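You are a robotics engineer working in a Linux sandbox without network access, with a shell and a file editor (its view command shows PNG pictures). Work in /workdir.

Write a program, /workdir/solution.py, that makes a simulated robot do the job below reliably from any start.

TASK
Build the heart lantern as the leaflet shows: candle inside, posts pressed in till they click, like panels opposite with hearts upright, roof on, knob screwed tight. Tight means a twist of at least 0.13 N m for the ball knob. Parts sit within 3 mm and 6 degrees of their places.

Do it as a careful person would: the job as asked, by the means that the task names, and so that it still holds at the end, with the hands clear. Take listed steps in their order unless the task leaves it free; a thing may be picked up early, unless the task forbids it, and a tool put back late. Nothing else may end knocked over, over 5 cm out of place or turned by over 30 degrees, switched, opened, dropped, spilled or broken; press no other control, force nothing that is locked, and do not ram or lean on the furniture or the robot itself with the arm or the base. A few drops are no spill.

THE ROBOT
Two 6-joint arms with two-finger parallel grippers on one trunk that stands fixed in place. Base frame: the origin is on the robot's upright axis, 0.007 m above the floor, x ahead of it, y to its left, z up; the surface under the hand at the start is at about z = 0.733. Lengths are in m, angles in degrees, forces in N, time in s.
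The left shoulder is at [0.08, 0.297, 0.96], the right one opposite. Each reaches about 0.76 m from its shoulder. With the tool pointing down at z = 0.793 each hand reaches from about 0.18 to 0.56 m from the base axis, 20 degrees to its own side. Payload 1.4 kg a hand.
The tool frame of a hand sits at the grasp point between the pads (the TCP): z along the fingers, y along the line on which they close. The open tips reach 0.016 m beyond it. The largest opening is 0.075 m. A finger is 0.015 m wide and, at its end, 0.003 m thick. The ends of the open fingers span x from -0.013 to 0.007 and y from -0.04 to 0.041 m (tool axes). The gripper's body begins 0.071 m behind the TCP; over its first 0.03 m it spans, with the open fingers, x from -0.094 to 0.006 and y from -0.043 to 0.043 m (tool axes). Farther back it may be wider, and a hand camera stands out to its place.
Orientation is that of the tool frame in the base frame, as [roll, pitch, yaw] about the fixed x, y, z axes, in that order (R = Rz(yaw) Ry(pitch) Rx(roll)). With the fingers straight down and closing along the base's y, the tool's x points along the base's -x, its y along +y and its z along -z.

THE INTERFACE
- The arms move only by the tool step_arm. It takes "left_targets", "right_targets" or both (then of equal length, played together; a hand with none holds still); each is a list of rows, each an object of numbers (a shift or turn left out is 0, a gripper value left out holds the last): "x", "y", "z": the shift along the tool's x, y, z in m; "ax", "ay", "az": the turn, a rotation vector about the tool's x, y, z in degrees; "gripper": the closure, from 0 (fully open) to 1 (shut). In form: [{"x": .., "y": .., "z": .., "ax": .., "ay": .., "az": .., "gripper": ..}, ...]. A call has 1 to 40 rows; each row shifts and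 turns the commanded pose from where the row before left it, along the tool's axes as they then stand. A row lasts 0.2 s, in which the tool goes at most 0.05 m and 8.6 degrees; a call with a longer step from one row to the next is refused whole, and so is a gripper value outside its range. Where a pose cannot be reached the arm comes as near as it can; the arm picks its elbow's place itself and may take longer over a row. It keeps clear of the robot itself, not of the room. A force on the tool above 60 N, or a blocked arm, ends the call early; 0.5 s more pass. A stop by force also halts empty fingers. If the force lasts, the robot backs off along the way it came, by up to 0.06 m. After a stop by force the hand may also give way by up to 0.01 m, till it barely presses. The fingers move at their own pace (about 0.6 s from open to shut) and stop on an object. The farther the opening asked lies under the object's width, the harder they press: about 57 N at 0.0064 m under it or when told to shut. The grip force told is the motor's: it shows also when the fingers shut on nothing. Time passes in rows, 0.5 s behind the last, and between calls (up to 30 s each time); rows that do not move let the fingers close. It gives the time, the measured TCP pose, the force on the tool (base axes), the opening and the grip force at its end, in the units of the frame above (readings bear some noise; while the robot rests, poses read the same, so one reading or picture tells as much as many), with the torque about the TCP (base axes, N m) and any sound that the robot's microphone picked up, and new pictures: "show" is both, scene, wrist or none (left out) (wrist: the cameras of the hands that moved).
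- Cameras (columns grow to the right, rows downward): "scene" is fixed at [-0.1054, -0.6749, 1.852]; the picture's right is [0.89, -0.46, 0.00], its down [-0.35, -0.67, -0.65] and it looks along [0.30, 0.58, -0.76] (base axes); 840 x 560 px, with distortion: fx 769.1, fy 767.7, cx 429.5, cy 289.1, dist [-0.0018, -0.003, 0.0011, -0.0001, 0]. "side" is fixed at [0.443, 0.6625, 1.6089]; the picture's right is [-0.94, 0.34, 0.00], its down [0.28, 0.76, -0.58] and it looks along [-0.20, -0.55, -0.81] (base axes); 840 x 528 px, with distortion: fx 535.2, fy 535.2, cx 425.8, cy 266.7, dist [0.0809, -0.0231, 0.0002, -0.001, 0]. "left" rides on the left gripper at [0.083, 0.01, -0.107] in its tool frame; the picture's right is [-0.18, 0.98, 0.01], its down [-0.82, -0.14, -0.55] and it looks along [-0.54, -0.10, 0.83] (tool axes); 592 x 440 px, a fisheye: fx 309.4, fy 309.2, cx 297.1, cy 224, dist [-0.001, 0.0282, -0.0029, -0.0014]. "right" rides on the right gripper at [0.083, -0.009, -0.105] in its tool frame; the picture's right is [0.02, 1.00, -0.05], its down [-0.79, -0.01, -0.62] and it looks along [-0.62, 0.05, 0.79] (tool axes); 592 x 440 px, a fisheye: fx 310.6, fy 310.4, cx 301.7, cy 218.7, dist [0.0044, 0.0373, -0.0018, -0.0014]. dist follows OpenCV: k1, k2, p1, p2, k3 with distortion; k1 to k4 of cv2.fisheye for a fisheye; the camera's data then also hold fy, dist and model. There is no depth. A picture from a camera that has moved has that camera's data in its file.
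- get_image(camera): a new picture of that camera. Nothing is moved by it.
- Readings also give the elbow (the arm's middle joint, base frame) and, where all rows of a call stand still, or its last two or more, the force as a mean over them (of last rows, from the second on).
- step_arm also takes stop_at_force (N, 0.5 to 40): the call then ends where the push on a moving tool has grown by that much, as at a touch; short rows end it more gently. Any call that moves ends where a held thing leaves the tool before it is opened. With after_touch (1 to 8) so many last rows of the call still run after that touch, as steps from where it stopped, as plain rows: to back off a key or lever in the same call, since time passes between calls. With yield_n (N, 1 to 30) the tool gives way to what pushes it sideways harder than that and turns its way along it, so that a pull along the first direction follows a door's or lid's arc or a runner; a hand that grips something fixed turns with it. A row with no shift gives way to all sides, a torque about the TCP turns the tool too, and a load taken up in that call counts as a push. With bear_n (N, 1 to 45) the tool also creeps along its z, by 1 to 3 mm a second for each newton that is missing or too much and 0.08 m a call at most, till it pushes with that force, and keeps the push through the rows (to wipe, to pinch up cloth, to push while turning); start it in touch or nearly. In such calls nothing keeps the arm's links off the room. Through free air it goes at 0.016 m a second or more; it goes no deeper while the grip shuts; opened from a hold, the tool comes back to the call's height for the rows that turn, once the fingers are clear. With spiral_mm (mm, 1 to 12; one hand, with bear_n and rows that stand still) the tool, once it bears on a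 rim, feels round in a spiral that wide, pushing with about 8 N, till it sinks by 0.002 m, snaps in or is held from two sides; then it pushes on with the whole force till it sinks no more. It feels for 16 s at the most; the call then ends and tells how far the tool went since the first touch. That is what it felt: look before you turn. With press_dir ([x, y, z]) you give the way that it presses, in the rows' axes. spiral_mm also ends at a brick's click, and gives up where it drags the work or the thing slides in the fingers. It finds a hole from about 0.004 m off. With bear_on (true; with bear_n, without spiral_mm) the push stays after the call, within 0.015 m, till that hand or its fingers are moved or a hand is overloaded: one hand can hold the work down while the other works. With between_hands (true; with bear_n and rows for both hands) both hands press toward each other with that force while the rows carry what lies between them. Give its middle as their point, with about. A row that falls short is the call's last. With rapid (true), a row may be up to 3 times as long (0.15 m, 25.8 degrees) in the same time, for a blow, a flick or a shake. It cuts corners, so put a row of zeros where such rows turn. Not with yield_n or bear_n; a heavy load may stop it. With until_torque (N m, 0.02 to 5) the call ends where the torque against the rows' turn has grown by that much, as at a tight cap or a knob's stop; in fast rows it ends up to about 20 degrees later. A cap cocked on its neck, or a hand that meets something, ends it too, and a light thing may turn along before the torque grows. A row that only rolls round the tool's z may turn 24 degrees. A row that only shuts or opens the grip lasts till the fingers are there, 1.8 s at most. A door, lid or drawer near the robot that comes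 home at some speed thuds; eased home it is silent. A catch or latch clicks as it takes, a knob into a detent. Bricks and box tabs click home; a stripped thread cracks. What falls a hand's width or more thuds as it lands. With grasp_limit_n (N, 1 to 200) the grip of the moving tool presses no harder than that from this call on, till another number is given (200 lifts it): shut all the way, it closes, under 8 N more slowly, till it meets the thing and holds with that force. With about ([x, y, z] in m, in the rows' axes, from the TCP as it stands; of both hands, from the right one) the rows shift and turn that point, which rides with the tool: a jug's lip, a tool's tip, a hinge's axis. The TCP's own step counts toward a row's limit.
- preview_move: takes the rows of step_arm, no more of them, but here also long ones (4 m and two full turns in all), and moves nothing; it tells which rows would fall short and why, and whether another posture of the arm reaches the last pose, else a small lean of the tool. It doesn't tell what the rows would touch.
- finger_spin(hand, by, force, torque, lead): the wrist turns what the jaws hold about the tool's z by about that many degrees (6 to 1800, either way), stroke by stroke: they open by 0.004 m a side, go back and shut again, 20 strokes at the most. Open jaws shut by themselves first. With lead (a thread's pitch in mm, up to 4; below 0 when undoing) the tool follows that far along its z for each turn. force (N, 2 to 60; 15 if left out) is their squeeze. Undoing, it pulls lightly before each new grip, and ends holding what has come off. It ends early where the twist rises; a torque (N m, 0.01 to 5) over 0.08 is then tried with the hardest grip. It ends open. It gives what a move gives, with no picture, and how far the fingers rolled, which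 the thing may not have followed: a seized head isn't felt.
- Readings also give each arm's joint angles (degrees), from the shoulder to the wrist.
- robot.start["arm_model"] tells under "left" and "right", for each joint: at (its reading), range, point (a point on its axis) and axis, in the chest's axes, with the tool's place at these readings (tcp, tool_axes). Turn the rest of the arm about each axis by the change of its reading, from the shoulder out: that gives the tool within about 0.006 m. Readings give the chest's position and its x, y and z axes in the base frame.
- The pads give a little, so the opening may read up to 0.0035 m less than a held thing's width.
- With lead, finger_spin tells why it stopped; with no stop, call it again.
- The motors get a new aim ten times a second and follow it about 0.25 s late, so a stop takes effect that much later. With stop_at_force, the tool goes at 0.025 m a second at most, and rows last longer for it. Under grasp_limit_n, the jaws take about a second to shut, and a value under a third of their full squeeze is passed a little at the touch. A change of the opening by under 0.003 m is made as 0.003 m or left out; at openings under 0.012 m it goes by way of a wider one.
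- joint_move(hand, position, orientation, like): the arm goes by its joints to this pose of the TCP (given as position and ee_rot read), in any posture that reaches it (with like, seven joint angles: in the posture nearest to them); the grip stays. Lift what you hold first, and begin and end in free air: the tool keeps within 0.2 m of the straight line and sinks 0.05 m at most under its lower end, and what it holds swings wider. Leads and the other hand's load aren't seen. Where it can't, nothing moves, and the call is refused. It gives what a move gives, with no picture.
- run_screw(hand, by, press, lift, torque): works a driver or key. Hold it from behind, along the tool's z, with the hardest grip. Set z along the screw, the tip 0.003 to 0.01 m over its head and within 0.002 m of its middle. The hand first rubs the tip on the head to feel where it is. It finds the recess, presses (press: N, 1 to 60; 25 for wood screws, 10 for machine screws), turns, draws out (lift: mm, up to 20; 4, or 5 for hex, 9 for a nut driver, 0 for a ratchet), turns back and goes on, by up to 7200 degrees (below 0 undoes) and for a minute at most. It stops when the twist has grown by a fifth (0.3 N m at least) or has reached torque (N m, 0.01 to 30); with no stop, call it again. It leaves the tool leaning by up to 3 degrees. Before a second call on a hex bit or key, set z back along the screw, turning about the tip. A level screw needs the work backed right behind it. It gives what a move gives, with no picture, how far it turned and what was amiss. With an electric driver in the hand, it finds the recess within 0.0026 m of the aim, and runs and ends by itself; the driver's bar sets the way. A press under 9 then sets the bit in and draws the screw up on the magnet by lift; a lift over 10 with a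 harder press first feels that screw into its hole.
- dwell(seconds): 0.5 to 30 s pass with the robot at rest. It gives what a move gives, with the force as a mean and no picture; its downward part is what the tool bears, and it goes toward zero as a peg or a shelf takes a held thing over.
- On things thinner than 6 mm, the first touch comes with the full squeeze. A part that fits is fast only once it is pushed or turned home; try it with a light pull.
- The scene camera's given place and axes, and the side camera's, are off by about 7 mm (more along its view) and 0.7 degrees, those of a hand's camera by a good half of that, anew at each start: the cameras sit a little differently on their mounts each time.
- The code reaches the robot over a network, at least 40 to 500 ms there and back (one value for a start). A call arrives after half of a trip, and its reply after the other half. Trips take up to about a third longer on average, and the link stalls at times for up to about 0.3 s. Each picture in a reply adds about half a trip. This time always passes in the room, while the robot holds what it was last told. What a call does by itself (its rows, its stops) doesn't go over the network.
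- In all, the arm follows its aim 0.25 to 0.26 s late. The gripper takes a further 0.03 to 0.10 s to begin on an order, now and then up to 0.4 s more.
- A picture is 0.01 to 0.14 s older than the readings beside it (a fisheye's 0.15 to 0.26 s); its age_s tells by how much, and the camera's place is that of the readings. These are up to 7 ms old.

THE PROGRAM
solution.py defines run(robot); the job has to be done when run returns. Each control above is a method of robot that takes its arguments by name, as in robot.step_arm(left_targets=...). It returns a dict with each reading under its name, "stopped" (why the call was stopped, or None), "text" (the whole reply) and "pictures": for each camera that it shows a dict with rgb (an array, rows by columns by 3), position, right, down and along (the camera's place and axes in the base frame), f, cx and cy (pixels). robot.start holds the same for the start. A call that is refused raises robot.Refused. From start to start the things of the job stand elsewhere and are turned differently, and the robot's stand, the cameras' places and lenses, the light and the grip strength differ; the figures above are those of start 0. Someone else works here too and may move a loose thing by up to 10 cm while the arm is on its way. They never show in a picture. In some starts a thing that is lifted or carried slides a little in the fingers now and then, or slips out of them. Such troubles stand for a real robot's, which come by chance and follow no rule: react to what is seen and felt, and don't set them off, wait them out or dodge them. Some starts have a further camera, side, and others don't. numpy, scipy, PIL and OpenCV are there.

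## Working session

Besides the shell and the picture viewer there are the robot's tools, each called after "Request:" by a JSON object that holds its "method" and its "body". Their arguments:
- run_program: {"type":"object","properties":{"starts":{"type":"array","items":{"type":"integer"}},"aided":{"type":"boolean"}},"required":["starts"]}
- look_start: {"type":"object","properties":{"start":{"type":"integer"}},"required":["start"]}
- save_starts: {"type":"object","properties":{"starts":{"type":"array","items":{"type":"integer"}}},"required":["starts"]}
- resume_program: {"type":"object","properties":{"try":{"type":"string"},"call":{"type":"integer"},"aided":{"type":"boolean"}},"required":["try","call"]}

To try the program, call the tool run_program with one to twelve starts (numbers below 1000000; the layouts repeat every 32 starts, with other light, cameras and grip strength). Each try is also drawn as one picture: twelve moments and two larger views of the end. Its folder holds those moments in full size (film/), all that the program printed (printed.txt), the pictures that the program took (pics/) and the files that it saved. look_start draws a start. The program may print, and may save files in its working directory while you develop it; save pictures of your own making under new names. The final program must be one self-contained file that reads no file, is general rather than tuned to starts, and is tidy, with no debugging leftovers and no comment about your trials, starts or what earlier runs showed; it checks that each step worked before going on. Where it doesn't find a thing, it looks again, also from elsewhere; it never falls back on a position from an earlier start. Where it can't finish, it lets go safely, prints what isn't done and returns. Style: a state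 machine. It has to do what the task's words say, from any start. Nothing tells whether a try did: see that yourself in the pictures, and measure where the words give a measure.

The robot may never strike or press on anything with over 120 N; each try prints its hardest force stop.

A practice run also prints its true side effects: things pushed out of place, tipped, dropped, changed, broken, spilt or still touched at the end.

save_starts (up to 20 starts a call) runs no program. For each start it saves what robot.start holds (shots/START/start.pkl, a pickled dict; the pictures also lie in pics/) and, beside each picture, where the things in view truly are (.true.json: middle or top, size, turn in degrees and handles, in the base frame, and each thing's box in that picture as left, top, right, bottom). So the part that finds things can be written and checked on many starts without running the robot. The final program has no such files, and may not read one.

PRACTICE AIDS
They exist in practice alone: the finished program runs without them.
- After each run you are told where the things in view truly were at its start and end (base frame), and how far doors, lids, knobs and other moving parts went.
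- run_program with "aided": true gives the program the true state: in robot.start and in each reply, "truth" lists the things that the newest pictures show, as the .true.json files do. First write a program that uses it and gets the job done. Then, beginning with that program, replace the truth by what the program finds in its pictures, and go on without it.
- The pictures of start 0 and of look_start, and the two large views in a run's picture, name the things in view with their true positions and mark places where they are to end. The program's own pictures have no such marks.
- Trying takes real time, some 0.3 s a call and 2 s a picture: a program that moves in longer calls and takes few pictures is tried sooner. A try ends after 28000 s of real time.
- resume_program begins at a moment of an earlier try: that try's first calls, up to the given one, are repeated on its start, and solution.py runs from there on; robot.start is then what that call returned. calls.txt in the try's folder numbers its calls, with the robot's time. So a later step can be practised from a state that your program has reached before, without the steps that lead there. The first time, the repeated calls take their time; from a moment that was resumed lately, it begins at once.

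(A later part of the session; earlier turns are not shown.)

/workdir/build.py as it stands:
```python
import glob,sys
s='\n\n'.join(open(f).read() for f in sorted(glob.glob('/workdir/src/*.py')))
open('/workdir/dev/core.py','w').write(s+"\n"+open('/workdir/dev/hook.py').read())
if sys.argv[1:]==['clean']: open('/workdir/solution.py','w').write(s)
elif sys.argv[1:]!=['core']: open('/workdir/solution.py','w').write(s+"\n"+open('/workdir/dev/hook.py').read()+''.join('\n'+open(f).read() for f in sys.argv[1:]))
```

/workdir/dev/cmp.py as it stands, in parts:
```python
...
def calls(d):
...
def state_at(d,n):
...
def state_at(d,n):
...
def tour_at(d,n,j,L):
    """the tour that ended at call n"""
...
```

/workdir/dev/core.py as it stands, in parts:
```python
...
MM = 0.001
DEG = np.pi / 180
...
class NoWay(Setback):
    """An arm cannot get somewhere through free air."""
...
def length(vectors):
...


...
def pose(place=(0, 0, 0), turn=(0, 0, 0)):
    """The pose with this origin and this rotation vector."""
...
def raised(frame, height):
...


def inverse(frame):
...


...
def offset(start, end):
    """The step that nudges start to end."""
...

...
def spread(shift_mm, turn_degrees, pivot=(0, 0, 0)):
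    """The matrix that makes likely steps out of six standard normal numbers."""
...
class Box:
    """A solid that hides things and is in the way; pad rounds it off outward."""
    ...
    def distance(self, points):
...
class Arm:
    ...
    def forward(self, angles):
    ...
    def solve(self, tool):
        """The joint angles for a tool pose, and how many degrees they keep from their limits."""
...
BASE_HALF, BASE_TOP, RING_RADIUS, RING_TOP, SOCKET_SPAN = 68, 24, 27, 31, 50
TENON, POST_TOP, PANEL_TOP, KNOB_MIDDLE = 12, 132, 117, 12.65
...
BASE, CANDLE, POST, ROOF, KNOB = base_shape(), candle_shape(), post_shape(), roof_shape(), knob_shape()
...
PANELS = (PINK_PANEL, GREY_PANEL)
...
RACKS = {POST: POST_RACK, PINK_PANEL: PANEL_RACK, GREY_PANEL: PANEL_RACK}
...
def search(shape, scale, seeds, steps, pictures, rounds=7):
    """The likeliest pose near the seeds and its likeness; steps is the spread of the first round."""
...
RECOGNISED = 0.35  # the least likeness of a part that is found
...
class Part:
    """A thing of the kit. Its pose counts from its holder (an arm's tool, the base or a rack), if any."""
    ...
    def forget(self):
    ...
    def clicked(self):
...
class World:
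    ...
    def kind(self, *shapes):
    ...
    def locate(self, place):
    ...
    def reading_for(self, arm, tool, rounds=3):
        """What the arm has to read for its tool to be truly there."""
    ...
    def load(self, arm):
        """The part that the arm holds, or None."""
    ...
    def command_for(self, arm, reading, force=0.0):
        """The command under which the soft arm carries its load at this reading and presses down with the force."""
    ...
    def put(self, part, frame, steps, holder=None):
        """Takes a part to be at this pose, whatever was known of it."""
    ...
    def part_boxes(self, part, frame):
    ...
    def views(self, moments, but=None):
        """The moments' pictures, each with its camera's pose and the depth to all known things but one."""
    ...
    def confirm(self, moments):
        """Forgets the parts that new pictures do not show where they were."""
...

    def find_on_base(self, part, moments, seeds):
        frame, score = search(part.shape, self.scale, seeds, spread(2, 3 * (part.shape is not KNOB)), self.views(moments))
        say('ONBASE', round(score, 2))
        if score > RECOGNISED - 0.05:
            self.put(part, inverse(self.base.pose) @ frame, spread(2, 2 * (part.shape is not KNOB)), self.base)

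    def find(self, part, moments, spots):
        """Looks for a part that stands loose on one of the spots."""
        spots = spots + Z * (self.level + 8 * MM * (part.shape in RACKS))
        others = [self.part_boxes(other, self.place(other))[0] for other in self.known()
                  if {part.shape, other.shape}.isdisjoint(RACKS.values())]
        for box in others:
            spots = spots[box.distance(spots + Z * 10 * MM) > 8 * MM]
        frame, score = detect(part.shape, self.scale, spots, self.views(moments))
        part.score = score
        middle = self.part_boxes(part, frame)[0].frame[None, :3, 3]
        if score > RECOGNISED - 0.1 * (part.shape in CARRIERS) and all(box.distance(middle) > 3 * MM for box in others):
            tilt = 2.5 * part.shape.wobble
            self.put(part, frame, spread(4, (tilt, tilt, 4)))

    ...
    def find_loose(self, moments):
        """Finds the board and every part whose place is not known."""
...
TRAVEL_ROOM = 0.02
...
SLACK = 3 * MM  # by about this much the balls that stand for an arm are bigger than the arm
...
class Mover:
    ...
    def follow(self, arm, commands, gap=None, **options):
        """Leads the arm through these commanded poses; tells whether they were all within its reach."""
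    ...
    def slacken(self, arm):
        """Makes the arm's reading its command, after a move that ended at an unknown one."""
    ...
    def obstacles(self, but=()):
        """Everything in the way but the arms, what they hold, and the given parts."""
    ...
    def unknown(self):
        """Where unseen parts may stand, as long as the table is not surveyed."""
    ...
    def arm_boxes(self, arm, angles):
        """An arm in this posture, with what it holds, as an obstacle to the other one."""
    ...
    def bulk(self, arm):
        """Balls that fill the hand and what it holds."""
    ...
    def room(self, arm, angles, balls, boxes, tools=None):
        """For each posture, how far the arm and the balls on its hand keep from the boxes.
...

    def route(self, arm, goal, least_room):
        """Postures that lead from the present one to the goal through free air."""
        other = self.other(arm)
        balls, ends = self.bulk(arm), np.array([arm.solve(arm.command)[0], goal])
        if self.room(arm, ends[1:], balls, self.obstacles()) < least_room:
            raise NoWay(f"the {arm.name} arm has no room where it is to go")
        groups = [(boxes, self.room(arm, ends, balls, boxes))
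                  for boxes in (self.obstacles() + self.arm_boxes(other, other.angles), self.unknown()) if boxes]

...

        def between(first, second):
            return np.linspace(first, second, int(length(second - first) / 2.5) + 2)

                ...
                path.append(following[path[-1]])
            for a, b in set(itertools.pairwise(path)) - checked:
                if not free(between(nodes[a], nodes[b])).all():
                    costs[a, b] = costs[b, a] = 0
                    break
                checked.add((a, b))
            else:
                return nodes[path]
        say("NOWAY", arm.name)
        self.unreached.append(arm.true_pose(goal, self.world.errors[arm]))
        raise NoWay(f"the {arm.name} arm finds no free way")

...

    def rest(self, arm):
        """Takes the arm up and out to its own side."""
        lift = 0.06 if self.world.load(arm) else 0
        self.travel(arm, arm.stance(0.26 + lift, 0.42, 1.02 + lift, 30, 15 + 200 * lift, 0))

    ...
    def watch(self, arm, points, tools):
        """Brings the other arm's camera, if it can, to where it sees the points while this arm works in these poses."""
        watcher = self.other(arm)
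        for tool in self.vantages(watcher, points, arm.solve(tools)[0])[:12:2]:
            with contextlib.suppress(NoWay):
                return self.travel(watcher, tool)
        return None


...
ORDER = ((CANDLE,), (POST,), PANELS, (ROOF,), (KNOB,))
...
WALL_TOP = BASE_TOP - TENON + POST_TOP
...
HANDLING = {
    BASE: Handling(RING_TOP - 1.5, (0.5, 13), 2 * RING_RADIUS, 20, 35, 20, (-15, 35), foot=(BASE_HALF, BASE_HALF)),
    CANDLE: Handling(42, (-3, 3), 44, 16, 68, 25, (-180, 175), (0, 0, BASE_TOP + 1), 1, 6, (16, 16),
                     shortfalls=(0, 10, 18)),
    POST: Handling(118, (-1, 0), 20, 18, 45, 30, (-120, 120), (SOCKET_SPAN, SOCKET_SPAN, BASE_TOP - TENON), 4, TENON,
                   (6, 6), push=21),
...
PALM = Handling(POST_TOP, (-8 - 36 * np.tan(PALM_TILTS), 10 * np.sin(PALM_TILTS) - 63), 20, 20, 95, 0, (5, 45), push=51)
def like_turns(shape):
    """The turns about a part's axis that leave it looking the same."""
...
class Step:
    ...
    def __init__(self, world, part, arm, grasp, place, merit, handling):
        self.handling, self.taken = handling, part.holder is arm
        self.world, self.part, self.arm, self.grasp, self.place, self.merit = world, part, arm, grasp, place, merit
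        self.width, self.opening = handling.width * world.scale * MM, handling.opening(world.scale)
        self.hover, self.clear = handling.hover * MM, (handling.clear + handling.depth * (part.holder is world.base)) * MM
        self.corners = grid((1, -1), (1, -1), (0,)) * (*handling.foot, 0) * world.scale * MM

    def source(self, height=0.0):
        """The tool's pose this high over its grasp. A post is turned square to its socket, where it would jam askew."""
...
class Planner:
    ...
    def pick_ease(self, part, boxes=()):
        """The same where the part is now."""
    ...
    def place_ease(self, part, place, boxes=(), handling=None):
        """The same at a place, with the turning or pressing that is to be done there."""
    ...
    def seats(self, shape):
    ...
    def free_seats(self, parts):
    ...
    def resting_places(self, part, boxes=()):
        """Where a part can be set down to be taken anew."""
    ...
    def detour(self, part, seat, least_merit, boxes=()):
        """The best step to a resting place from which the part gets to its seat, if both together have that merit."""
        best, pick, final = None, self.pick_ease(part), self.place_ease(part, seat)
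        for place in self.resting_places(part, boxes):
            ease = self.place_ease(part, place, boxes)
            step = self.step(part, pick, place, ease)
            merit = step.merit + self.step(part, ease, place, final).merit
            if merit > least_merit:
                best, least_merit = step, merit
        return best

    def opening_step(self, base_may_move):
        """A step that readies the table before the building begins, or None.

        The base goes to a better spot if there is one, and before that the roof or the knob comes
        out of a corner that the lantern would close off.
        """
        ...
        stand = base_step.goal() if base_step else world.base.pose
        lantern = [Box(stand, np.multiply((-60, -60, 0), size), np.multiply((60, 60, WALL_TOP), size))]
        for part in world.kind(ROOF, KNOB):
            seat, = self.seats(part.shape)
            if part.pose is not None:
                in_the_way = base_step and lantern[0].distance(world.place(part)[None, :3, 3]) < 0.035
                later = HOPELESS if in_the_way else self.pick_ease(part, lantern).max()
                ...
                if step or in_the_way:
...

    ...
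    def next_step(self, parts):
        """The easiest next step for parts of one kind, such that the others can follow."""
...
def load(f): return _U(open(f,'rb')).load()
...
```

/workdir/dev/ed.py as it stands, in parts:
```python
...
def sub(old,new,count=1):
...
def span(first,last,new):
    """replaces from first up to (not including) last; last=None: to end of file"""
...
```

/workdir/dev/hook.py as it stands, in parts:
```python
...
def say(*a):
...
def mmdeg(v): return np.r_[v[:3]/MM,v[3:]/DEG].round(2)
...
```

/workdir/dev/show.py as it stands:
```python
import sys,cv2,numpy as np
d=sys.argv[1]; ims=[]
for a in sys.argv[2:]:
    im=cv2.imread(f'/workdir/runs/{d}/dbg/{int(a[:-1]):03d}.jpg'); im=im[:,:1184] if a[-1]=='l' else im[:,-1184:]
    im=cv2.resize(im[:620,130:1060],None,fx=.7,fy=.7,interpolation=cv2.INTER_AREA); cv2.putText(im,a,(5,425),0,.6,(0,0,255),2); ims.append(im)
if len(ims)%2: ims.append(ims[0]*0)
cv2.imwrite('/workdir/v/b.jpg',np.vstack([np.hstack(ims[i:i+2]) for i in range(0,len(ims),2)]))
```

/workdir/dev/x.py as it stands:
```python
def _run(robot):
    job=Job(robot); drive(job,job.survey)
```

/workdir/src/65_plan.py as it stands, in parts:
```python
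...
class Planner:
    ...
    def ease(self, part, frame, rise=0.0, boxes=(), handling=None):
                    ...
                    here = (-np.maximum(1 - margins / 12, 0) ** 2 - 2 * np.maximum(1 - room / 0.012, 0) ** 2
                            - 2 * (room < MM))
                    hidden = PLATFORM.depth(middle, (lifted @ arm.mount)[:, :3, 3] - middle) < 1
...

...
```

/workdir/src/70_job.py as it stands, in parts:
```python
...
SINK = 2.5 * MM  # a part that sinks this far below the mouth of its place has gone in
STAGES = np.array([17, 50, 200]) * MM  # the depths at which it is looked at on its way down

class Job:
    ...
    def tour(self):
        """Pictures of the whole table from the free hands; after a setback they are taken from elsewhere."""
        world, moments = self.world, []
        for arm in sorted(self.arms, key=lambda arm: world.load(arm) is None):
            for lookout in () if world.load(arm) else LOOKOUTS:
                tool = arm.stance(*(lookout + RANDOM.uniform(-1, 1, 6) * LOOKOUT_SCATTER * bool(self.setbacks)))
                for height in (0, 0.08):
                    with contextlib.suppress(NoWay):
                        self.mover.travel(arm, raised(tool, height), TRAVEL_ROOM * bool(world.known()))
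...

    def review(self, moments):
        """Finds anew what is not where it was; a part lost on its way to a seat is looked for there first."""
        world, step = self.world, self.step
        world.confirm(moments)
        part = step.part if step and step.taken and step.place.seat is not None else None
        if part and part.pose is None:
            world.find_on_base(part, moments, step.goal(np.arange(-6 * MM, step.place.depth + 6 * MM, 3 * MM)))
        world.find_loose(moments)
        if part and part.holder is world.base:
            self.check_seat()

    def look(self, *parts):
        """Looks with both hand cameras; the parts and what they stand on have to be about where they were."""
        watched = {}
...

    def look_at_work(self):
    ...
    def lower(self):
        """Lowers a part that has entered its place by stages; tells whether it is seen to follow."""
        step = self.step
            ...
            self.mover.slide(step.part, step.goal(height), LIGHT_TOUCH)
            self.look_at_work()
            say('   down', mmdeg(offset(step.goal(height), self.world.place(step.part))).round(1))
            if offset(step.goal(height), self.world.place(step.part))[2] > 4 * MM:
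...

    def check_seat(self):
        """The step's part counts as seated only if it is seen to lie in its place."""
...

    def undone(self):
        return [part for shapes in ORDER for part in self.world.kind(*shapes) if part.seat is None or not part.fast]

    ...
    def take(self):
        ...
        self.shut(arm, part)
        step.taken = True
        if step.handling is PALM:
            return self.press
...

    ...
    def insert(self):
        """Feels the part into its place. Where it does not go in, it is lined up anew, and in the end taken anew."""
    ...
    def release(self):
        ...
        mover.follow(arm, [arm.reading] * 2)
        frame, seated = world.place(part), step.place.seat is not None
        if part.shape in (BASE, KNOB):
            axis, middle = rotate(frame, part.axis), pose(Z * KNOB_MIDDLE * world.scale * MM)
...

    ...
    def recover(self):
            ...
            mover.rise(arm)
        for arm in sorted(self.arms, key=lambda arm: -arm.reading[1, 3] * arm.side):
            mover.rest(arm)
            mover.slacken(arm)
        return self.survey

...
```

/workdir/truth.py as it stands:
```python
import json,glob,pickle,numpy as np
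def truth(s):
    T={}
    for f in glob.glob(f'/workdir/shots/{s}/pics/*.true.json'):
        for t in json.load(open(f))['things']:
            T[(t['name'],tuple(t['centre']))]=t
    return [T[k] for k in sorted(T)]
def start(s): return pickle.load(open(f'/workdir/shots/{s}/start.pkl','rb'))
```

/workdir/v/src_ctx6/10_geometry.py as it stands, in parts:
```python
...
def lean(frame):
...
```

```bash
cd /workdir && export OMP_NUM_THREADS=1 OPENBLAS_NUM_THREADS=1 && cat > t47.py <<'E'
import sys; sys.path.insert(0,'dev')
from cmp import *
for n in (711,825,882,996,1053):
    j=load(f'runs/036_start1063/st/{n}_reach.pkl'); w=j.world; s=j.step; a=s.arm; m=j.mover; a.gap=s.opening
    T=raised(s.source(s.hover),np.arange(0,.2,.02)); q,mg=a.solve(w.reading_for(a,T))
    print(n,a.name,round(s.merit,2),q[0].round(),(m.room(a,q,m.bulk(a),m.obstacles())*1000).round(),mg.round())
j=state_at('runs/036_start1063',89); w=j.world; k,=w.kind(KNOB); size=w.scale*MM; stand=w.base.pose
lantern=[Box(stand, np.multiply((-60,-60,0),size), np.multiply((60,60,WALL_TOP),size))]; r,=w.kind(ROOF); lantern+=w.part_boxes(r,stand@j.planner.seats(ROOF)[0].frame)
print(j.planner.pick_ease(k).max(), j.planner.pick_ease(k,lantern).max())
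E
python3 t47.py; awk '$1>=540 && $1<=900' runs/036_start1058/dbg.txt | grep -v "STATE" | cut -c1-190
```

```text
711 left -1.67 [ 57.  21. 122.  27.  81. -39.] [ 2. -2. -2.  3. 11. 17. 21. 30. 30. 30.] [38. 40. 42. 44. 43. 38. 34. 29. 25. 20.]
825 left -0.53 [ 64.  38.  98.  54.  97. -32.] [ 7.  2.  2.  6. 14. 17. 23. 30. 30. 30.] [34. 30. 26. 22. 18. 14. 10.  6.  1. -3.]
882 right -1.99 [ 57.  15. 150. -35.  69. -17.] [ 1.  1.  4.  7. 11. 18. 21. 30. 30. 30.] [10. 11. 13. 15. 17. 20. 23. 26. 30. 34.]
996 left -0.83 [ 62.  31. 108.  43.  91. -35.] [ 5. -0.  1.  5. 13. 17. 22. 30. 30. 30.] [45. 41. 37. 32. 28. 24. 20. 15. 11.  6.]
1053 left -0.86 [ 66.  47.  87.  66. 102. -29.] [ 6.  4.  3.  7. 14. 17. 22. 30. 30. 30.] [ 22.  19.  16.  12.   8.   4.   0.  -4.  -8. -13.]
-0.0 -0.33751350220411125
542   look base [0.86 0] [0 -0.1 -0.1 0 0 0] pink panel [0.72 0.72 0.58 4.] [-0.1 0.4 -0.4 0.4 -0.4 0.1] al [0.76 0.12] [0.57 0.07] 
542    SITS [-0.2 -0.04 0.18 0.27 -0.57 0.34]
544 PLAN grey panel left seat 3 tilt 60 -2.26
549   look panel rack [0.92 0] [0 0.1 0.1 0 0 0] grey panel [1. 0] [0 0 0 0 -0.1 -0.2] al [0.72 0.14] [0.9 0.12] 
555   look panel rack [0.85 0.89 0.67 4.] [0.1 0.5 0.1 0 0 0] grey panel [0.96 0] [0.2 -0.1 -0.1 -0.1 -0.6 -1.] al [0.73 0.06] [0.91 0] 
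555    slip [-0.4 -0.7 -1.2 0.4 -0.1 1.]
556    gap 0.0032 3.9 51.0
560   look panel rack [0.97 0] [0 -0.1 0 0 0 -0.2] grey panel [1. 0] [0.2 -0.2 0.4 -0.1 -0.2 -0.1] al [0.71 0.08] [0.91 0] 
565   look base [0.92 0] [0 0.2 0 0 0 -0.1] grey panel [0.97 0] [-0.1 0 0.3 -0.1 0.3 -0.1] al [0.64 0.1] [0.74 0.13] 
569   look base [0.92 0] [0 0.1 0 0 0 0] grey panel [0.98 0] [-0.1 -0.1 -0.1 0 0 0] al [0.71 0.11] [0.72 0.08] 
570    PECK [0.1 2.8 -11.3 1.1 0.4 0.1]
574   look base [0.91 0] [-0.1 0.2 0 0 0 0] grey panel [1. 0] [-0.4 0 0 0 0 0] al [0.68 0.4] [0.75 0.07] 
574    down [-1. 1.2 -9.6 1. 0 -0.1]
578   look base [0.88 0] [0.2 0.2 0 0 0 0] grey panel [0.9 0] [0 -0.1 -0.1 0 0.1 -0.1] al [0.72 0.18] [0.71 0] 
578    down [-0.4 1.3 -7.4 0.6 -0.2 -0.3]
582   look base [0.92 0] [0 -0.1 0 0 0 0] grey panel [0.74 0.64 0.53 4.] [0 0 0.7 0 -0.1 0] al [0.77 0.14] [0.76 0] 
582    down [-0.1 -0.1 0.1 0 0.3 0.2]
588   look base [0.83 0.84 0.38 4.] [0 0 0 0 0 0] grey panel [0.12 0.71 0.59 4.] [1.4 -2. -2.6 -0.1 0.1 -0.1] al [0.77 0.1] [0.71 0] 
588    SITS [1.95 -2.13 -1.66 -0.31 0.28 0.1]
590 PLAN grey panel right seat 3 tilt 35 -0.11
595   look base [0.88 0] [-0.3 -0.4 0.1 0 0 0.1] grey panel [0.44 0.5 0.73 12.] [0.3 -9.1 -9.3 -8.8 1.4 1.4] al [0.84 0.13] [0.72 0.24] 
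601   look base [0.86 0] [0 0 0 0 0 0] grey panel [0.45 0.44 0.62 12.] [-4.9 -0.6 -0.2 -0.4 3.8 1.] al [0.85 0.21] [0.72 0] MISSING
601 SETBACK the grey panel is not where it was
658 CONFIRM ba79 ca*89 po*76 po*79 po*79 po*87 pi*79 gr*83 pi*80 gr*43 ro83 kn93 po98 pa91
658 SURVEY 0.981 [('grey panel', np.float64(0.37))]
658 PLAN grey panel right seat 3 tilt 50 -0.7
663   look grey panel [0.16 0.5 0.45 4.] [7. 7.2 -7.7 3.8 3.9 -14.5] al [0.84 0.18] [0.54 0.16] 
669   look grey panel [0.44 0.46 0.55 12.] [0 0 0 0 0 0] al [0.84 0.16] [0.53 0.48] MISSING
669 SETBACK the grey panel is not where it was
726 CONFIRM ba81 ca*93 po*76 po*79 po*84 po*78 pi*80 gr*83 pi*76 gr27 ro82 kn95 po98 pa93
726 SURVEY 0.982 [('grey panel', np.float64(0.36))]
726 PLAN grey panel right seat 3 tilt 60 -2.78
731   look grey panel [0.38 0.49 0.47 4.] [-5.4 7.3 -2.1 1.3 3.3 -7.9] al [0.84 0.24] [0.65 0.35] 
738   look grey panel [0.4 0.55 0.47 4.] [-6. -3.9 1.8 -5.4 3.1 -4.2] al [0.83 0.16] [0.54 0.5] 
738    slip [-4.1 5.6 4. 4.5 5.8 1.1]
744   look grey panel [0.4 0.46 0.55 12.] [-4.4 55.3 -0.7 10 10.4 20.5] al [0.83 0.16] [0.49 0.1] 
744    slip [-22.5 15.2 35.2 -25. 0.8 -0.5]
746 REACH ['right hand out of reach, approached as far as the arm can: row 3 (row 3: the arm is stretched; short by 0.007 m and 4.0 degrees)']
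746 SETBACK the right arm fell short of its aim
802 CONFIRM ba82 ca*88 po*73 po*80 po*85 po*74 pi*81 gr*90 pi*82 gr29 ro86 kn91 po98 pa92
802 SURVEY 0.982 [('grey panel', np.float64(0.46))]
802 PLAN grey panel right seat 3 tilt 30 -0.26
807   look grey panel [0.41 0.7 0.67 4.] [-2.8 7.5 -1. -4.2 -5.4 -6.1] al [0.84 0.18] [0.71 0.09] 
813   look grey panel [0.55 1. 0.44 4.] [-7.5 5.3 -1.5 -0.4 -0.7 5.6] al [0.84 0.13] [0.74 0.2] 
813    slip [-2.2 8.5 1.6 -2. -0.2 -5.]
819    approach [-5.7 -0.1 -0.9 0 1.3 0.2]
822   look grey panel [0.67 1. 0.44 4.] [0.3 -3. 0.8 -1.5 -0.8 5.1] al [0.83 0.15] [0.67 0.24] 
822    slip [-0.3 8.5 -0.8 -3.1 0.9 -4.7]
828    approach [-7. -0.3 -1.6 -0.3 1.6 0.3]
831   look grey panel [0.47 0.65 0.48 4.] [3.5 5.1 3.6 2.1 2. -7.9] al [0.82 0.22] [0.57 0.57] 
831    slip [-3.6 -0.5 -0.7 0.5 -1. 8.5]
832    gap 0.0036 3.9 51.0
836   look grey panel [0.31 0.56 0.42 4.] [-2.8 -0.7 -0.4 0.8 -7.1 -0.4] al [0.79 0.18] [0.29 0.32] 
836   odd [('base', 400, np.float64(0.27)), ('post', 45, np.float64(0.27)), ('post', 46, np.float64(0.17)), ('grey panel', 41, np.float64(0.1)), ('pink panel', 59, np.float64(0.24))]
836 NOWAY right
836 SETBACK the right arm finds no free way
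868 CONFIRM ba36 ca*26 po*32 po*36 po*41 po*47 pi*33 gr*32 pi*40 gr59 ro61 kn65 po83 pa85
868 BASE [np.float64(0.42), np.float64(0.44)] [-11.14 -1.5 -0.22 0 0 7.75]
868 SURVEY 0.982 []
868 PLAN grey panel right seat 3 tilt 28 -0.37
873   look base [0.89 0] [0.1 -0.1 0 0 0 0.1] grey panel [0.79 0.81 0.55 4.] [-0.2 0.8 -0.8 -0.4 0.9 0.4] al [0.69 0.08] [0.76 0] 
877   look base [0.89 0] [0 0 0 0 0 0] grey panel [0.8 0.49 0.53 4.] [0 0 0.1 0.1 0.1 0.2] al [0.64 0] [0.77 0.18] 
878    PECK [-1.3 -0.5 -10.6 -0.6 0.8 0]
882   look base [0.89 0] [0.1 -0.2 0 0 0 0] grey panel [0.79 0.75 0.52 4.] [-0.2 0 -0.2 0 -0.2 0] al [0.67 0.07] [0.74 0.12] 
882    down [-0.8 -0.5 -5.5 -0.1 0.7 -0.1]
886   look base [0.89 0] [0.1 0 0 0 0 0] grey panel [0.79 0.57 0.55 4.] [-0.4 0.1 0.1 0 -0.3 0] al [0.64 0] [0.74 0.16] 
886    down [-0.9 -0.1 -7.4 -0.2 0.3 0.3]
890   look base [0.88 0] [0.1 -0.2 -0.1 0 0 0] grey panel [0.84 0.83 0.43 4.] [-0.1 -0.1 0 0 0.2 0] al [0.64 0] [0.78 0.22] 
890    down [0 0.1 0.5 0 -0.2 0]
896   look base [0.87 0] [0 0.2 0.1 0 0 0] grey panel [0.65 0.47 0.59 4.] [0.8 0.6 -0.7 -0.8 -0.1 0] al [0.63 0.12] [0.76 0.13] 
896    SITS [0.7 1.58 0.37 -0.74 -0.34 0.04]
898 PLAN roof right seat 0 tilt 15 -0.0
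```

```bash
cd /workdir && export OMP_NUM_THREADS=1 && grep -B1 "SITS \[-0.11 -4.13" runs/036_start1063/dbg.txt | cut -c1-200;  grep -B1 "SITS \[1.16 3.47" runs/036_start1047/dbg.txt | cut -c1-200; python3 dev/show.py 036_start1058 588l 588r && cp v/b.jpg v/b1.jpg && python3 dev/show.py 036_start1063 482l 482r && python3 -c "
import cv2,numpy as np
cv2.imwrite('v/b.jpg',np.vstack([cv2.imread('v/b1.jpg'),cv2.imread('v/b.jpg')]))"
```

```text
482   look base [0.88 0] [0.2 -0.1 0 0 0 0] pink panel [0.79 0.75 0.59 4.] [-0.2 0.7 -0.7 0 0.1 0] al [0.77 0.07] [0.73 0] 
482    SITS [-0.11 -4.13 -0.28 -0.22 -0.16 0.06]
521   look base [0.88 0] [0 0 0 0 0 0] grey panel [0.74 0.83 0.59 4.] [2.4 4. -1.4 0.5 -1.1 0.2] al [0.74 0] [0.71 0.12] 
521    SITS [1.16 3.47 -0.21 -0.5 -0.89 0.38]
```

View /workdir/v/b.jpg

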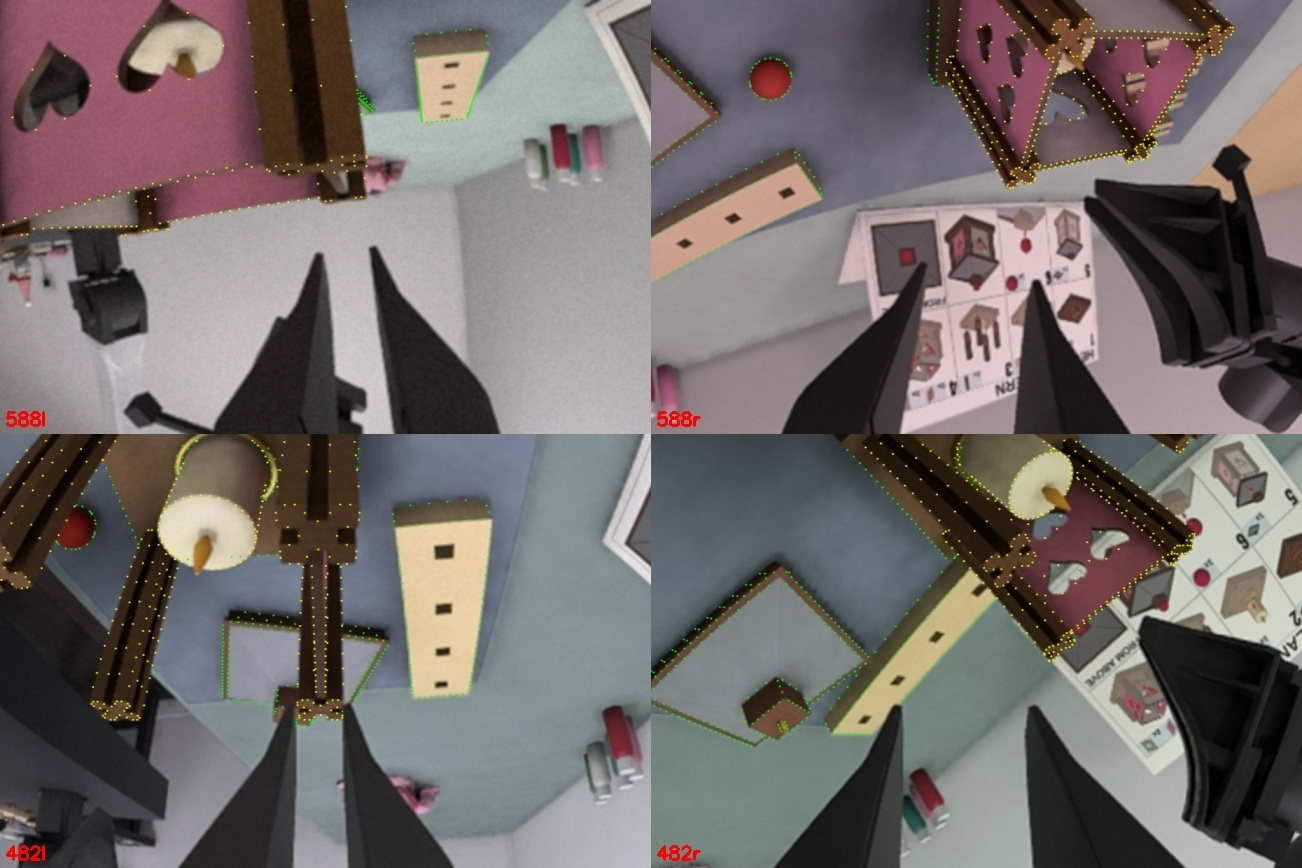

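```bash
cd /workdir && awk '$1>=455 && $1<=482' runs/036_start1063/dbg.txt | grep -v "STATE" | cut -c1-170; grep -h "down" runs/036_*/dbg.txt | tr -d '[]' | awk '{if ($3*$3+$4*$4>6) print}'; grep -h SITS runs/03[356]_*/dbg.txt | tr -d '[]' | awk '{if ($5>1.9 || $6*$6+$7*$7>6) print}'
```

```text
459   look base [0.9 0] [0.6 -0.2 0.1 0 0 -0.1] pink panel [0.84 0.8 0.71 4.] [-1.2 -0.1 7.4 0 -2.9 0.2] al [0.79 0] [0.79 0.1] 
463   look base [0.9 0] [0 0 0 0 0 0] pink panel [0.82 0.88 0.68 4.] [-0.1 0.2 0.6 -0.1 -0.3 0.2] al [0.79 0.08] [0.81 0.13] 
464    PECK [0.5 2.8 -8.4 0.5 0.4 0.3]
468   look base [0.89 0] [-0.1 0 0 0 0 0] pink panel [0.79 0.81 0.69 4.] [0.4 -0.1 -0.1 0 0.2 0] al [0.75 0.09] [0.78 0.06] 
468    down [-0.7 1.1 -6.1 0.5 0.6 -0.2]
472   look base [0.89 0] [-0.3 0.1 -0.1 0 0 0] pink panel [0.78 0.89 0.65 4.] [-0.3 -0.5 -0.1 0.4 -0.3 0.3] al [0.76 0] [0.78 0] 
472    down [-1.1 1. -5.1 0.2 0.6 -0.2]
476   look base [0.88 0] [0 0 -0.1 0 0 0] pink panel [0.68 0.75 0.43 4.] [-3.3 0.7 2.2 -0.3 0.1 0.1] al [0.77 0.26] [0.81 0] 
476    down [0.2 -4.2 -0.2 -0.1 -0.3 0.2]
482   look base [0.88 0] [0.2 -0.1 0 0 0 0] pink panel [0.79 0.75 0.59 4.] [-0.2 0.7 -0.7 0 0.1 0] al [0.77 0.07] [0.73 0] 
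482    SITS [-0.11 -4.13 -0.28 -0.22 -0.16 0.06]
344    down -2.7 -0.4 2. -0.3 0.8 -0.8
475    down -0.5 2.5 -5.1 0.8 0.4 -0.4
479    down -0.7 2.7 -4.9 0.5 0.2 0.2
476    down 0.2 -4.2 -0.2 -0.1 -0.3 0.2
570    down -1.1 2.2 0.4 1. -1.3 0.3
449    down -2. 3.5 1.2 2.2 0.9 0.4
426    SITS -37.22 -3.65 64.76 -3.69 9.85 1.17
460    SITS 3.59 6.43 95.53 -5.25 -6.57 -0.56
376    SITS -0.33 1.1 0.99 -2.6 -0.19 0.55
279    SITS -0.02 0.26 8.52 0.08 0.04 -0.33
87    SITS -2.02 0.33 3.53 -0.61 0.76 -0.55
```

```bash
cd /workdir && export OMP_NUM_THREADS=1 OPENBLAS_NUM_THREADS=1 && cat > /tmp/e.py <<'E'
from ed import *
# seats
span('    def review(self, moments):','    def look(self','''    def review(self, moments):
        """Finds anew what is not where it was; a lost part that has been handled is looked for on the base first."""
        world = self.world
        world.confirm(moments)
        for parts in (world.kind(*shapes) for shapes in ORDER):
            for part in parts:
                if part.pose is None and part in self.handled:
                    world.find_on_base(part, moments, self.planner.free_seats(parts))
                if part.holder is world.base and part.seat is None:
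                    self.check_seat(part)
        world.find_loose(moments)

''')
span('    def check_seat(self):','    def undone(self','''    def check_seat(self, part):
        """A part on the base counts as seated only if it is seen to be down and level in one of its places."""
        middle = pose(Z * HANDLING[part.shape].grip * MM / 2)
        part.seat = None
        for place in self.planner.seats(part.shape):
            misses = offset(place.frame @ like_turns(part.shape) @ middle, part.pose @ middle)
            aside, above = length(misses[0, :2]), misses[0, 2]
            askew = length(misses[:, 3:5 + bool(part.shape.period)]).min()
            aside < 0.03 and say('   SITS', mmdeg(misses[length(misses[:, 3:]).argmin()]))
            if aside < 7 * MM and (part.clicked() or (above < 3 * MM and askew < 5.5 * DEG)):
                part.seat = place.seat
                if part.shape in PANELS:
                    part.pose = place.frame

''')
sub('''            self.check_seat()
        mover.rest''','''            self.check_seat(part)
        mover.rest''')
sub('''        step.taken = True
''','')
sub('''        self.handling, self.taken = handling, part.holder is arm
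        self.world, self.part, self.arm, self.grasp, self.place, self.merit = world, part, arm, grasp, place, merit
''','''        self.world, self.part, self.arm, self.handling = world, part, arm, handling
        self.grasp, self.place, self.merit = grasp, place, merit
''')
span('    def find_on_base(self','    def find(self','''    def find_on_base(self, part, moments, places):
        """Looks for a part in these places and on its way down into them."""
        seeds = np.concatenate([raised(self.locate(place), np.arange(0, place.depth + 6 * MM, 3 * MM)) for place in places])
        turns = part.shape is not KNOB
        frame, score = search(part.shape, self.scale, seeds, spread(2, 3 * turns), self.views(moments))
        say('ONBASE', round(score, 2))
        if score > RECOGNISED:
            self.put(part, inverse(self.base.pose) @ frame, spread(2, 2 * turns), self.base)

''')
sub("        middle = self.part_boxes(part, frame)[0].frame[None, :3, 3]\n","        foot = frame[None, :3, 3] + Z * 10 * MM\n")
sub("box.distance(middle) > 3 * MM for box in others","box.distance(foot) > 3 * MM for box in others")
sub('''        frame, seated = world.place(part), step.place.seat is not None
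''','''        seated = step.place.seat is not None
        frame = step.goal() if seated and part.shape in RACKS else world.place(part)
''')
# detour for a held part
span('        best, pick, final = None, self.pick_ease(part)','            if merit > least_merit:','''        loose = Part(part.shape, None) if part.holder in self.world.arms else part
        best, pick, final = None, self.pick_ease(part), self.place_ease(loose, seat)
        for place in self.resting_places(part, boxes):
            step = self.step(part, pick, place, self.place_ease(part, place, boxes))
            merit = step.merit + self.step(loose, self.place_ease(loose, place, boxes), place, final).merit
''')
sub('''        lantern = [Box(stand, np.multiply((-60, -60, 0), size), np.multiply((60, 60, WALL_TOP), size))]
''','''        lantern = [Box(stand, np.multiply((-70, -70, 0), size), np.multiply((70, 70, WALL_TOP), size), 0.015)]
''')
sub("world.place(part)[None, :3, 3]) < 0.035","world.place(part)[None, :3, 3]) < 0.01")
# routes
span('    def route(self','        def between(first, second):','''    def route(self, arm, goal, narrow):
        """Postures that lead from the present one to the goal through free air, or None.

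        The room asked for grows with the distance from a tight end; on a narrow route it does so later.
        """
        other = self.other(arm)
        balls, ends = self.bulk(arm), np.array([arm.solve(arm.command)[0], goal])
        groups = [(boxes, self.room(arm, ends, balls, boxes))
                  for boxes in (self.obstacles() + self.arm_boxes(other, other.angles), self.unknown()) if boxes]

        def free(postures):
            gain = np.maximum(length(postures[:, None] - ends) * 0.8 - (25 if narrow else 2), -5) * MM
            return np.all([self.room(arm, postures, balls, boxes) > np.minimum((end_room + gain).min(1), TRAVEL_ROOM)
                           for boxes, end_room in groups], 0)

''')
span('        say("NOWAY", arm.name)','    def rest(self','''        say("NOWAY", arm.name, narrow)
        return None

    def travel(self, arm, tool, least_room=-2 * SLACK):
        """Takes the tool to a true pose, around all that is known; slowly, if there is only a narrow way."""
        arm.play = np.zeros(6)
        command = self.world.command_for(arm, self.world.reading_for(arm, tool))
        goal = np.clip(arm.solve(command)[0], arm.limits[:, 0] + 1, arm.limits[:, 1] - 1)
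        if self.room(arm, goal[None], self.bulk(arm), self.obstacles()) < least_room:
            raise NoWay(f"the {arm.name} arm has no room where it is to go")
        for narrow in (False, False, least_room < 0):
            route, commands = self.route(arm, goal, narrow), []
            for first, second in itertools.pairwise(() if route is None else route):
                postures = np.linspace(first, second, int(length(second - first) / (2 if narrow else 5)) + 2)[1:]
                commands += [*arm.forward(postures), arm.forward(second)]
            if commands and self.follow(arm, commands):
                return
        self.unreached.append(tool)
        raise NoWay(f"the {arm.name} arm finds no free way")

''')
sub("return self.travel(watcher, tool)","return self.travel(watcher, tool, 0)")
sub('''        world, moments = self.world, []
        for arm in sorted(self.arms, key=lambda arm: world.load(arm) is None):
''','''        world, moments = self.world, []
        for arm in sorted(self.arms, key=lambda arm: -arm.reading[1, 3] * arm.side):
            self.mover.rest(arm)
            self.mover.slacken(arm)
        for arm in self.arms:
''')
sub('''        for arm in sorted(self.arms, key=lambda arm: -arm.reading[1, 3] * arm.side):
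            mover.rest(arm)
            mover.slacken(arm)
        return self.survey''','''        return self.survey''')
E
PYTHONPATH=dev python3 /tmp/e.py && python3 build.py core >/dev/null; grep -n "class NoWay" -B4 -A3 src/*.py; grep -n "taken" src/*.py dev/hook.py dev/brief.py | cut -c1-140; cat > t47.py <<'E'
import sys; sys.path.insert(0,'dev')
from cmp import *
for n in (711,825,882,996):
    j=load(f'runs/036_start1063/st/{n}_reach.pkl'); w=j.world; s=j.step; a=s.arm; m=j.mover; a.gap=s.opening
    g=a.solve(w.reading_for(a,s.source(s.hover)))[0]; t=time.time(); r=m.route(a,g,True)
    if r is not None:
        q=np.concatenate([np.linspace(x,y,40) for x,y in itertools.pairwise(r)]); print(n,len(r),(m.room(a,q,m.bulk(a),m.obstacles())*1000).min().round(),time.time()-t)
j=state_at('runs/036_start1063',89); print(j.planner.opening_step(True).goal()[:3,3])
j=state_at('runs/036_start1063',1084); j.planner.next_step(j.world.kind(KNOB))
d='runs/036_start1058'; L=calls(d)
for n,lose in ((658,'seated'),(658,'post'),(658,'knob'),(658,'candle'),(658,'roof')):
    j=state_at(d,n-5); ms=tour_at(d,n-1,j,L); w=j.world
    if lose!='seated': p=[q for q in w.parts if q.shape.name==lose][0]; p.forget(); j.handled.append(p)
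    j.review(ms); print(lose,[(p.shape.name,p.seat) for p in j.undone()])
E
python3 t47.py 2>&1 | grep -v CONFIRM
```

```text
src/00_head.py-27-class Setback(Exception):
src/00_head.py-28-    """A step did not work; the text says what was seen or felt."""
src/00_head.py-29-
src/00_head.py-30-
src/00_head.py:31:class NoWay(Setback):
src/00_head.py-32-    """An arm cannot get somewhere through free air."""
src/40_vision.py:46:    """A hand camera's picture. The World sets where it was taken from and what blocks its view."""
src/50_world.py:30:    """Pictures, and how both arms stood when they were taken."""
src/65_plan.py:47:# A knob that has rolled is set down with the hand leaning otherwise than when it was taken.
src/65_plan.py:217:        """The summed merit of all steps, with the base where it is now taken to be."""
src/65_plan.py:267:        """Where a part can be set down to be taken anew."""
src/70_job.py:34:        """Pictures of the whole table from the free hands; after a setback they are taken from elsewhere."""
src/70_job.py:223:        """Feels the part into its place. Where it does not go in, it is lined up anew, and in the end taken anew."""
711 3 -1.0 0.513742208480835
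825 5 2.0 0.9787082672119141
882 3 -2.0 0.46948719024658203
NOWAY left True
PROSPECTS -1.3
   best 1.1
PLAN knob left seat None tilt 15 -0.0
[ 0.24 -0.09  0.74]
PLAN knob left seat None tilt 20 0.0
ONBASE 0.54
   SITS [ 2.43 -1.69 -0.12  3.54 -1.59  2.03]
seated [('roof', None), ('knob', None)]
ONBASE 0.51
   SITS [-0.41  0.79 -0.83  0.77  0.05 -3.36]
ONBASE 0.52
   SITS [ 2.74 -0.78 -1.52  1.55 -1.47  1.3 ]
post [('post', 0), ('roof', None), ('knob', None)]
ONBASE 0.54
   SITS [ 2.45 -1.87 -0.04  3.33 -1.95  2.71]
ONBASE 0.09
knob [('roof', None), ('knob', None)]
ONBASE 0.71
   SITS [ 3.49  1.19 -0.27  2.1  -2.64  5.85]
ONBASE 0.54
   SITS [ 1.81 -1.04  0.43  4.   -2.1   3.19]
candle [('grey panel', None), ('roof', None), ('knob', None)]
ONBASE 0.55
   SITS [ 2.55 -1.44  0.28  3.77 -2.01  2.08]
ONBASE 0.12
roof [('roof', None), ('knob', None)]
```

```bash
cd /workdir && export OMP_NUM_THREADS=1 OPENBLAS_NUM_THREADS=1 && cat > /tmp/e.py <<'E'
from ed import *
sub('''                if part.holder is world.base and part.seat is None:
                    self.check_seat(part)
        world.find_loose(moments)
''','''        world.find_loose(moments)
        for part in self.undone():
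            if part.holder is world.base:
                self.check_seat(part)
''')
span('''            aside, above = length(misses[0, :2])''','''    def undone(self''','''            aside, above, tilt = length(misses[0, :2]), misses[0, 2], lean(part.pose)
            aside < 0.03 and say('   SITS', mmdeg(misses[length(misses[:, 3:]).argmin()]))
            down = above < 3 * MM and tilt < 6 and length(misses[:, 3:]).min() < 15 * DEG
            if aside < 7 * MM and (down or part.clicked()):
                part.seat = place.seat
                if part.shape in PANELS:
                    part.pose = place.frame

''')
sub('''            self.check_seat(part)
        mover.rest''','''            self.check_seat(part)
        if step.handling is PALM:
            part.fast |= part.pose[2, 3] < (BASE_TOP - TENON + 0.2) * world.scale * MM
        mover.rest''')
E
PYTHONPATH=dev python3 /tmp/e.py; grep -n "def lean" -A4 src/10_geometry.py; f=$(grep -l "SITS \[-2.02 0.33 3.53" runs/03*/dbg.txt); echo $f; awk '$1>=68 && $1<=100' $f | grep -v STATE | cut -c1-170; for p in "344    down \[-2.7" "449    down \[-2. 3.5"; do f=$(grep -l "$p" runs/036*/dbg.txt); echo $f; grep -B5 -A5 "$p" $f | grep -v STATE | cut -c1-170; done
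```

```text
79:def lean(frame):
80-    return np.arccos(np.clip(frame[..., 2, 2], -1, 1)) / DEG
81-
82-
83-def grid(*axes):
runs/036_start1069/dbg.txt
71   look base [0.89 0] [0.1 0.1 -0.4 0 0 0] candle [0.86 0] [0.1 -0.1 0.2 0.1 0.3 0] al [0.82 0] [0.78 0.14] 
76   look base [0.86 0] [0 0.1 0 0 0 0] candle [0.85 0] [-0.2 0 0.2 0 -0.1 0] al [0.8 0] [0.77 0.18] 
77    PECK [-0.6 0.9 -4.8 0.2 0.4 0]
81   look base [0.89 0] [0 -0.1 -0.1 0 0 0] candle [0.48 0.53 0.53 4.] [1.5 0 -1.3 0 0.8 0] al [0.8 0.05] [0.81 0.11] 
81    down [-2. -0.5 2. -0.2 0.4 -0.5]
87   look base [0.85 0.86 0.66 4.] [-0.1 0.4 0 0 0 -0.1] candle [0.67 0.64 0.75 4.] [0.1 0 1.3 -0.5 0.3 0] al [0.79 0.12] [0.76 0] 
87    SITS [-2.02 0.33 3.53 -0.61 0.76 -0.55]
89 PROSPECTS -3.5
89    best -1.1
89 PLAN candle left seat 0 tilt 15 -0.0
94   look base [0.92 0] [0 -0.1 0 0 0 0] candle [0.92 0] [0 0.2 -0.3 0.1 -0.1 0] al [0.8 0.16] [0.76 0.11] 
runs/036_start1055/dbg.txt
336   look base [0.87 0] [0 0 0 0 0 0.1] grey panel [0.9 0] [-0.4 0.1 -0.2 -0.1 -0.2 0] al [0.73 0] [0.73 0.19] 
336    down [-1.4 -0.4 -5.4 -0.4 0.1 0.3]
340   look base [0.85 0.84 0.44 4.] [-0.1 0 0.1 0 0 0] grey panel [0.87 0] [0.2 0 -0.1 0 0.1 0] al [0.71 0.09] [0.75 0.09] 
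340    down [-1.3 -0.6 -4.7 0 0.7 -0.2]
344   look base [0.83 0.82 0.43 4.] [0.1 -0.1 0 0 0 0] grey panel [0.79 0.86 0.55 4.] [-0.9 1.5 -1.9 0.2 0.7 1.1] al [0.71 0] [0.72 0.17] 
344    down [-2.7 -0.4 2. -0.3 0.8 -0.8]
350   look base [0.86 0] [-0.2 0.2 0.1 0 0 0] grey panel [0.78 0.82 0.61 4.] [0.1 0.2 -0.6 0.4 -0.2 0.8] al [0.61 0.17] [0.7 0.16] 
350    SITS [-0.76 1.22 1.86 0.84 0.42 -0.04]
352 PLAN pink panel right seat 1 tilt 40 -0.18
runs/036_start1064/dbg.txt
441   look base [0.92 0] [0 0.1 0 0 0 0] grey panel [0.93 0] [-0.1 0.1 -0.1 0 -0.1 0] al [0.75 0.07] [0.77 0.15] 
441    down [-1. 1.1 -7.3 0.4 0.7 0]
445   look base [0.91 0] [-0.3 0.2 0 0 0 0.1] grey panel [0.9 0] [-0.3 -0.2 -0.3 0.1 0 0] al [0.7 0.08] [0.76 0.18] 
445    down [-0.8 1. -6.6 0.5 0.4 -0.4]
449   look base [0.89 0] [0.3 0.1 0 0 0 0] grey panel [0.68 0.91 0.58 4.] [1.6 -1.8 -2.4 0.3 2.4 -0.7] al [0.68 0.16] [0.75 0.11] 
449    down [-2. 3.5 1.2 2.2 0.9 0.4]
455   look base [0.9 0] [-0.2 0 0 0 0 0.1] grey panel [0.84 0.65 0.64 4.] [0.6 0.3 -1. -0.4 0.3 -0.4] al [0.66 0.13] [0.71 0.16] 
455    SITS [-0.2 1.44 0.86 1.82 0.82 -0.09]
457 PLAN pink panel left seat 2 tilt 30 -0.06
```

```bash
cd /workdir && export OMP_NUM_THREADS=1 OPENBLAS_NUM_THREADS=1 && cat > /tmp/e.py <<'E'
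from ed import *
sub('''            self.look_at_work()
            say('   down\'''','''            if height:
                self.look_at_work()
            say('   down\'''')
sub("tells whether it is seen to follow","tells whether it follows")
sub("the depths at which it is looked at on its way down","the depths at which it is checked on its way down")
E
PYTHONPATH=dev python3 /tmp/e.py; python3 build.py core > /dev/null; (python3 t24.py "range(0,16)" 2 > /tmp/o1 &  python3 t24.py "range(16,32)" 2 > /tmp/o2; wait); cat /tmp/o1 /tmp/o2 | sed -e 's/ [lr][0-9]*\b\([^(]\|$\)/ /g' -e 's/ [lr][0-9]*\b\([^(]\|$\)/ /g' -e 's/ [lr][0-9]* *$//' | awk 'NF>1'; python3 build.py dev/x.py
```

```text
0 MOVEknob[0.18 0.25]>[ 0.34 -0.03] MOVEbase[0.4  0.19]>[0.4  0.17]
3 r5 paR45(-1.0)
4 MOVEbase[0.42 0.05]>[0.4  0.05]
5 l5 RELAY-knL-15
7 l5 paL-20(-4.1)
8 caL-20(-1.5)
9 MOVEknob[0.4  0.12]>[0.35 0.26] MOVEbase[0.57 0.07]>[0.33 0.07]
11 MOVEbase[ 0.28 -0.05]>[ 0.31 -0.02]
12 MOVEbase[0.43 0.11]>[0.37 0.05]
13 l5 paL45(-0.9)
14 r5 paL35(-1.2) paR55(-1.2)
15 l5(-1.6) 
16 MOVEbase[0.45 0.03]>[0.42 0.06]
17 MOVEbase[ 0.51 -0.05]>[0.45 0.  ] r5 paL55(-1.3)
18 r35(-1.2)
21 MOVEbase[0.48 0.11]>[0.35 0.05]
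22 MOVEbase[0.28 0.1 ]>[0.35 0.03]
23 MOVEbase[ 0.48 -0.08]>[ 0.33 -0.04]
24 l5 knR50(-1.0)
28 MOVEbase[ 0.46 -0.14]>[ 0.29 -0.13]
29 MOVEknob[ 0.4  -0.19]>[0.34 0.11]
30 MOVEbase[ 0.48 -0.04]>[0.4  0.01]
31 r5 paR60(-1.9) paR50(-0.9)
```

```bash
cd /workdir && sed -i 's/- 2 \* (room < MM))/- 4 * (room < MM))/' src/65_plan.py && python3 build.py core >/dev/null && python3 build.py dev/x.py
```

```text
(no output)
```

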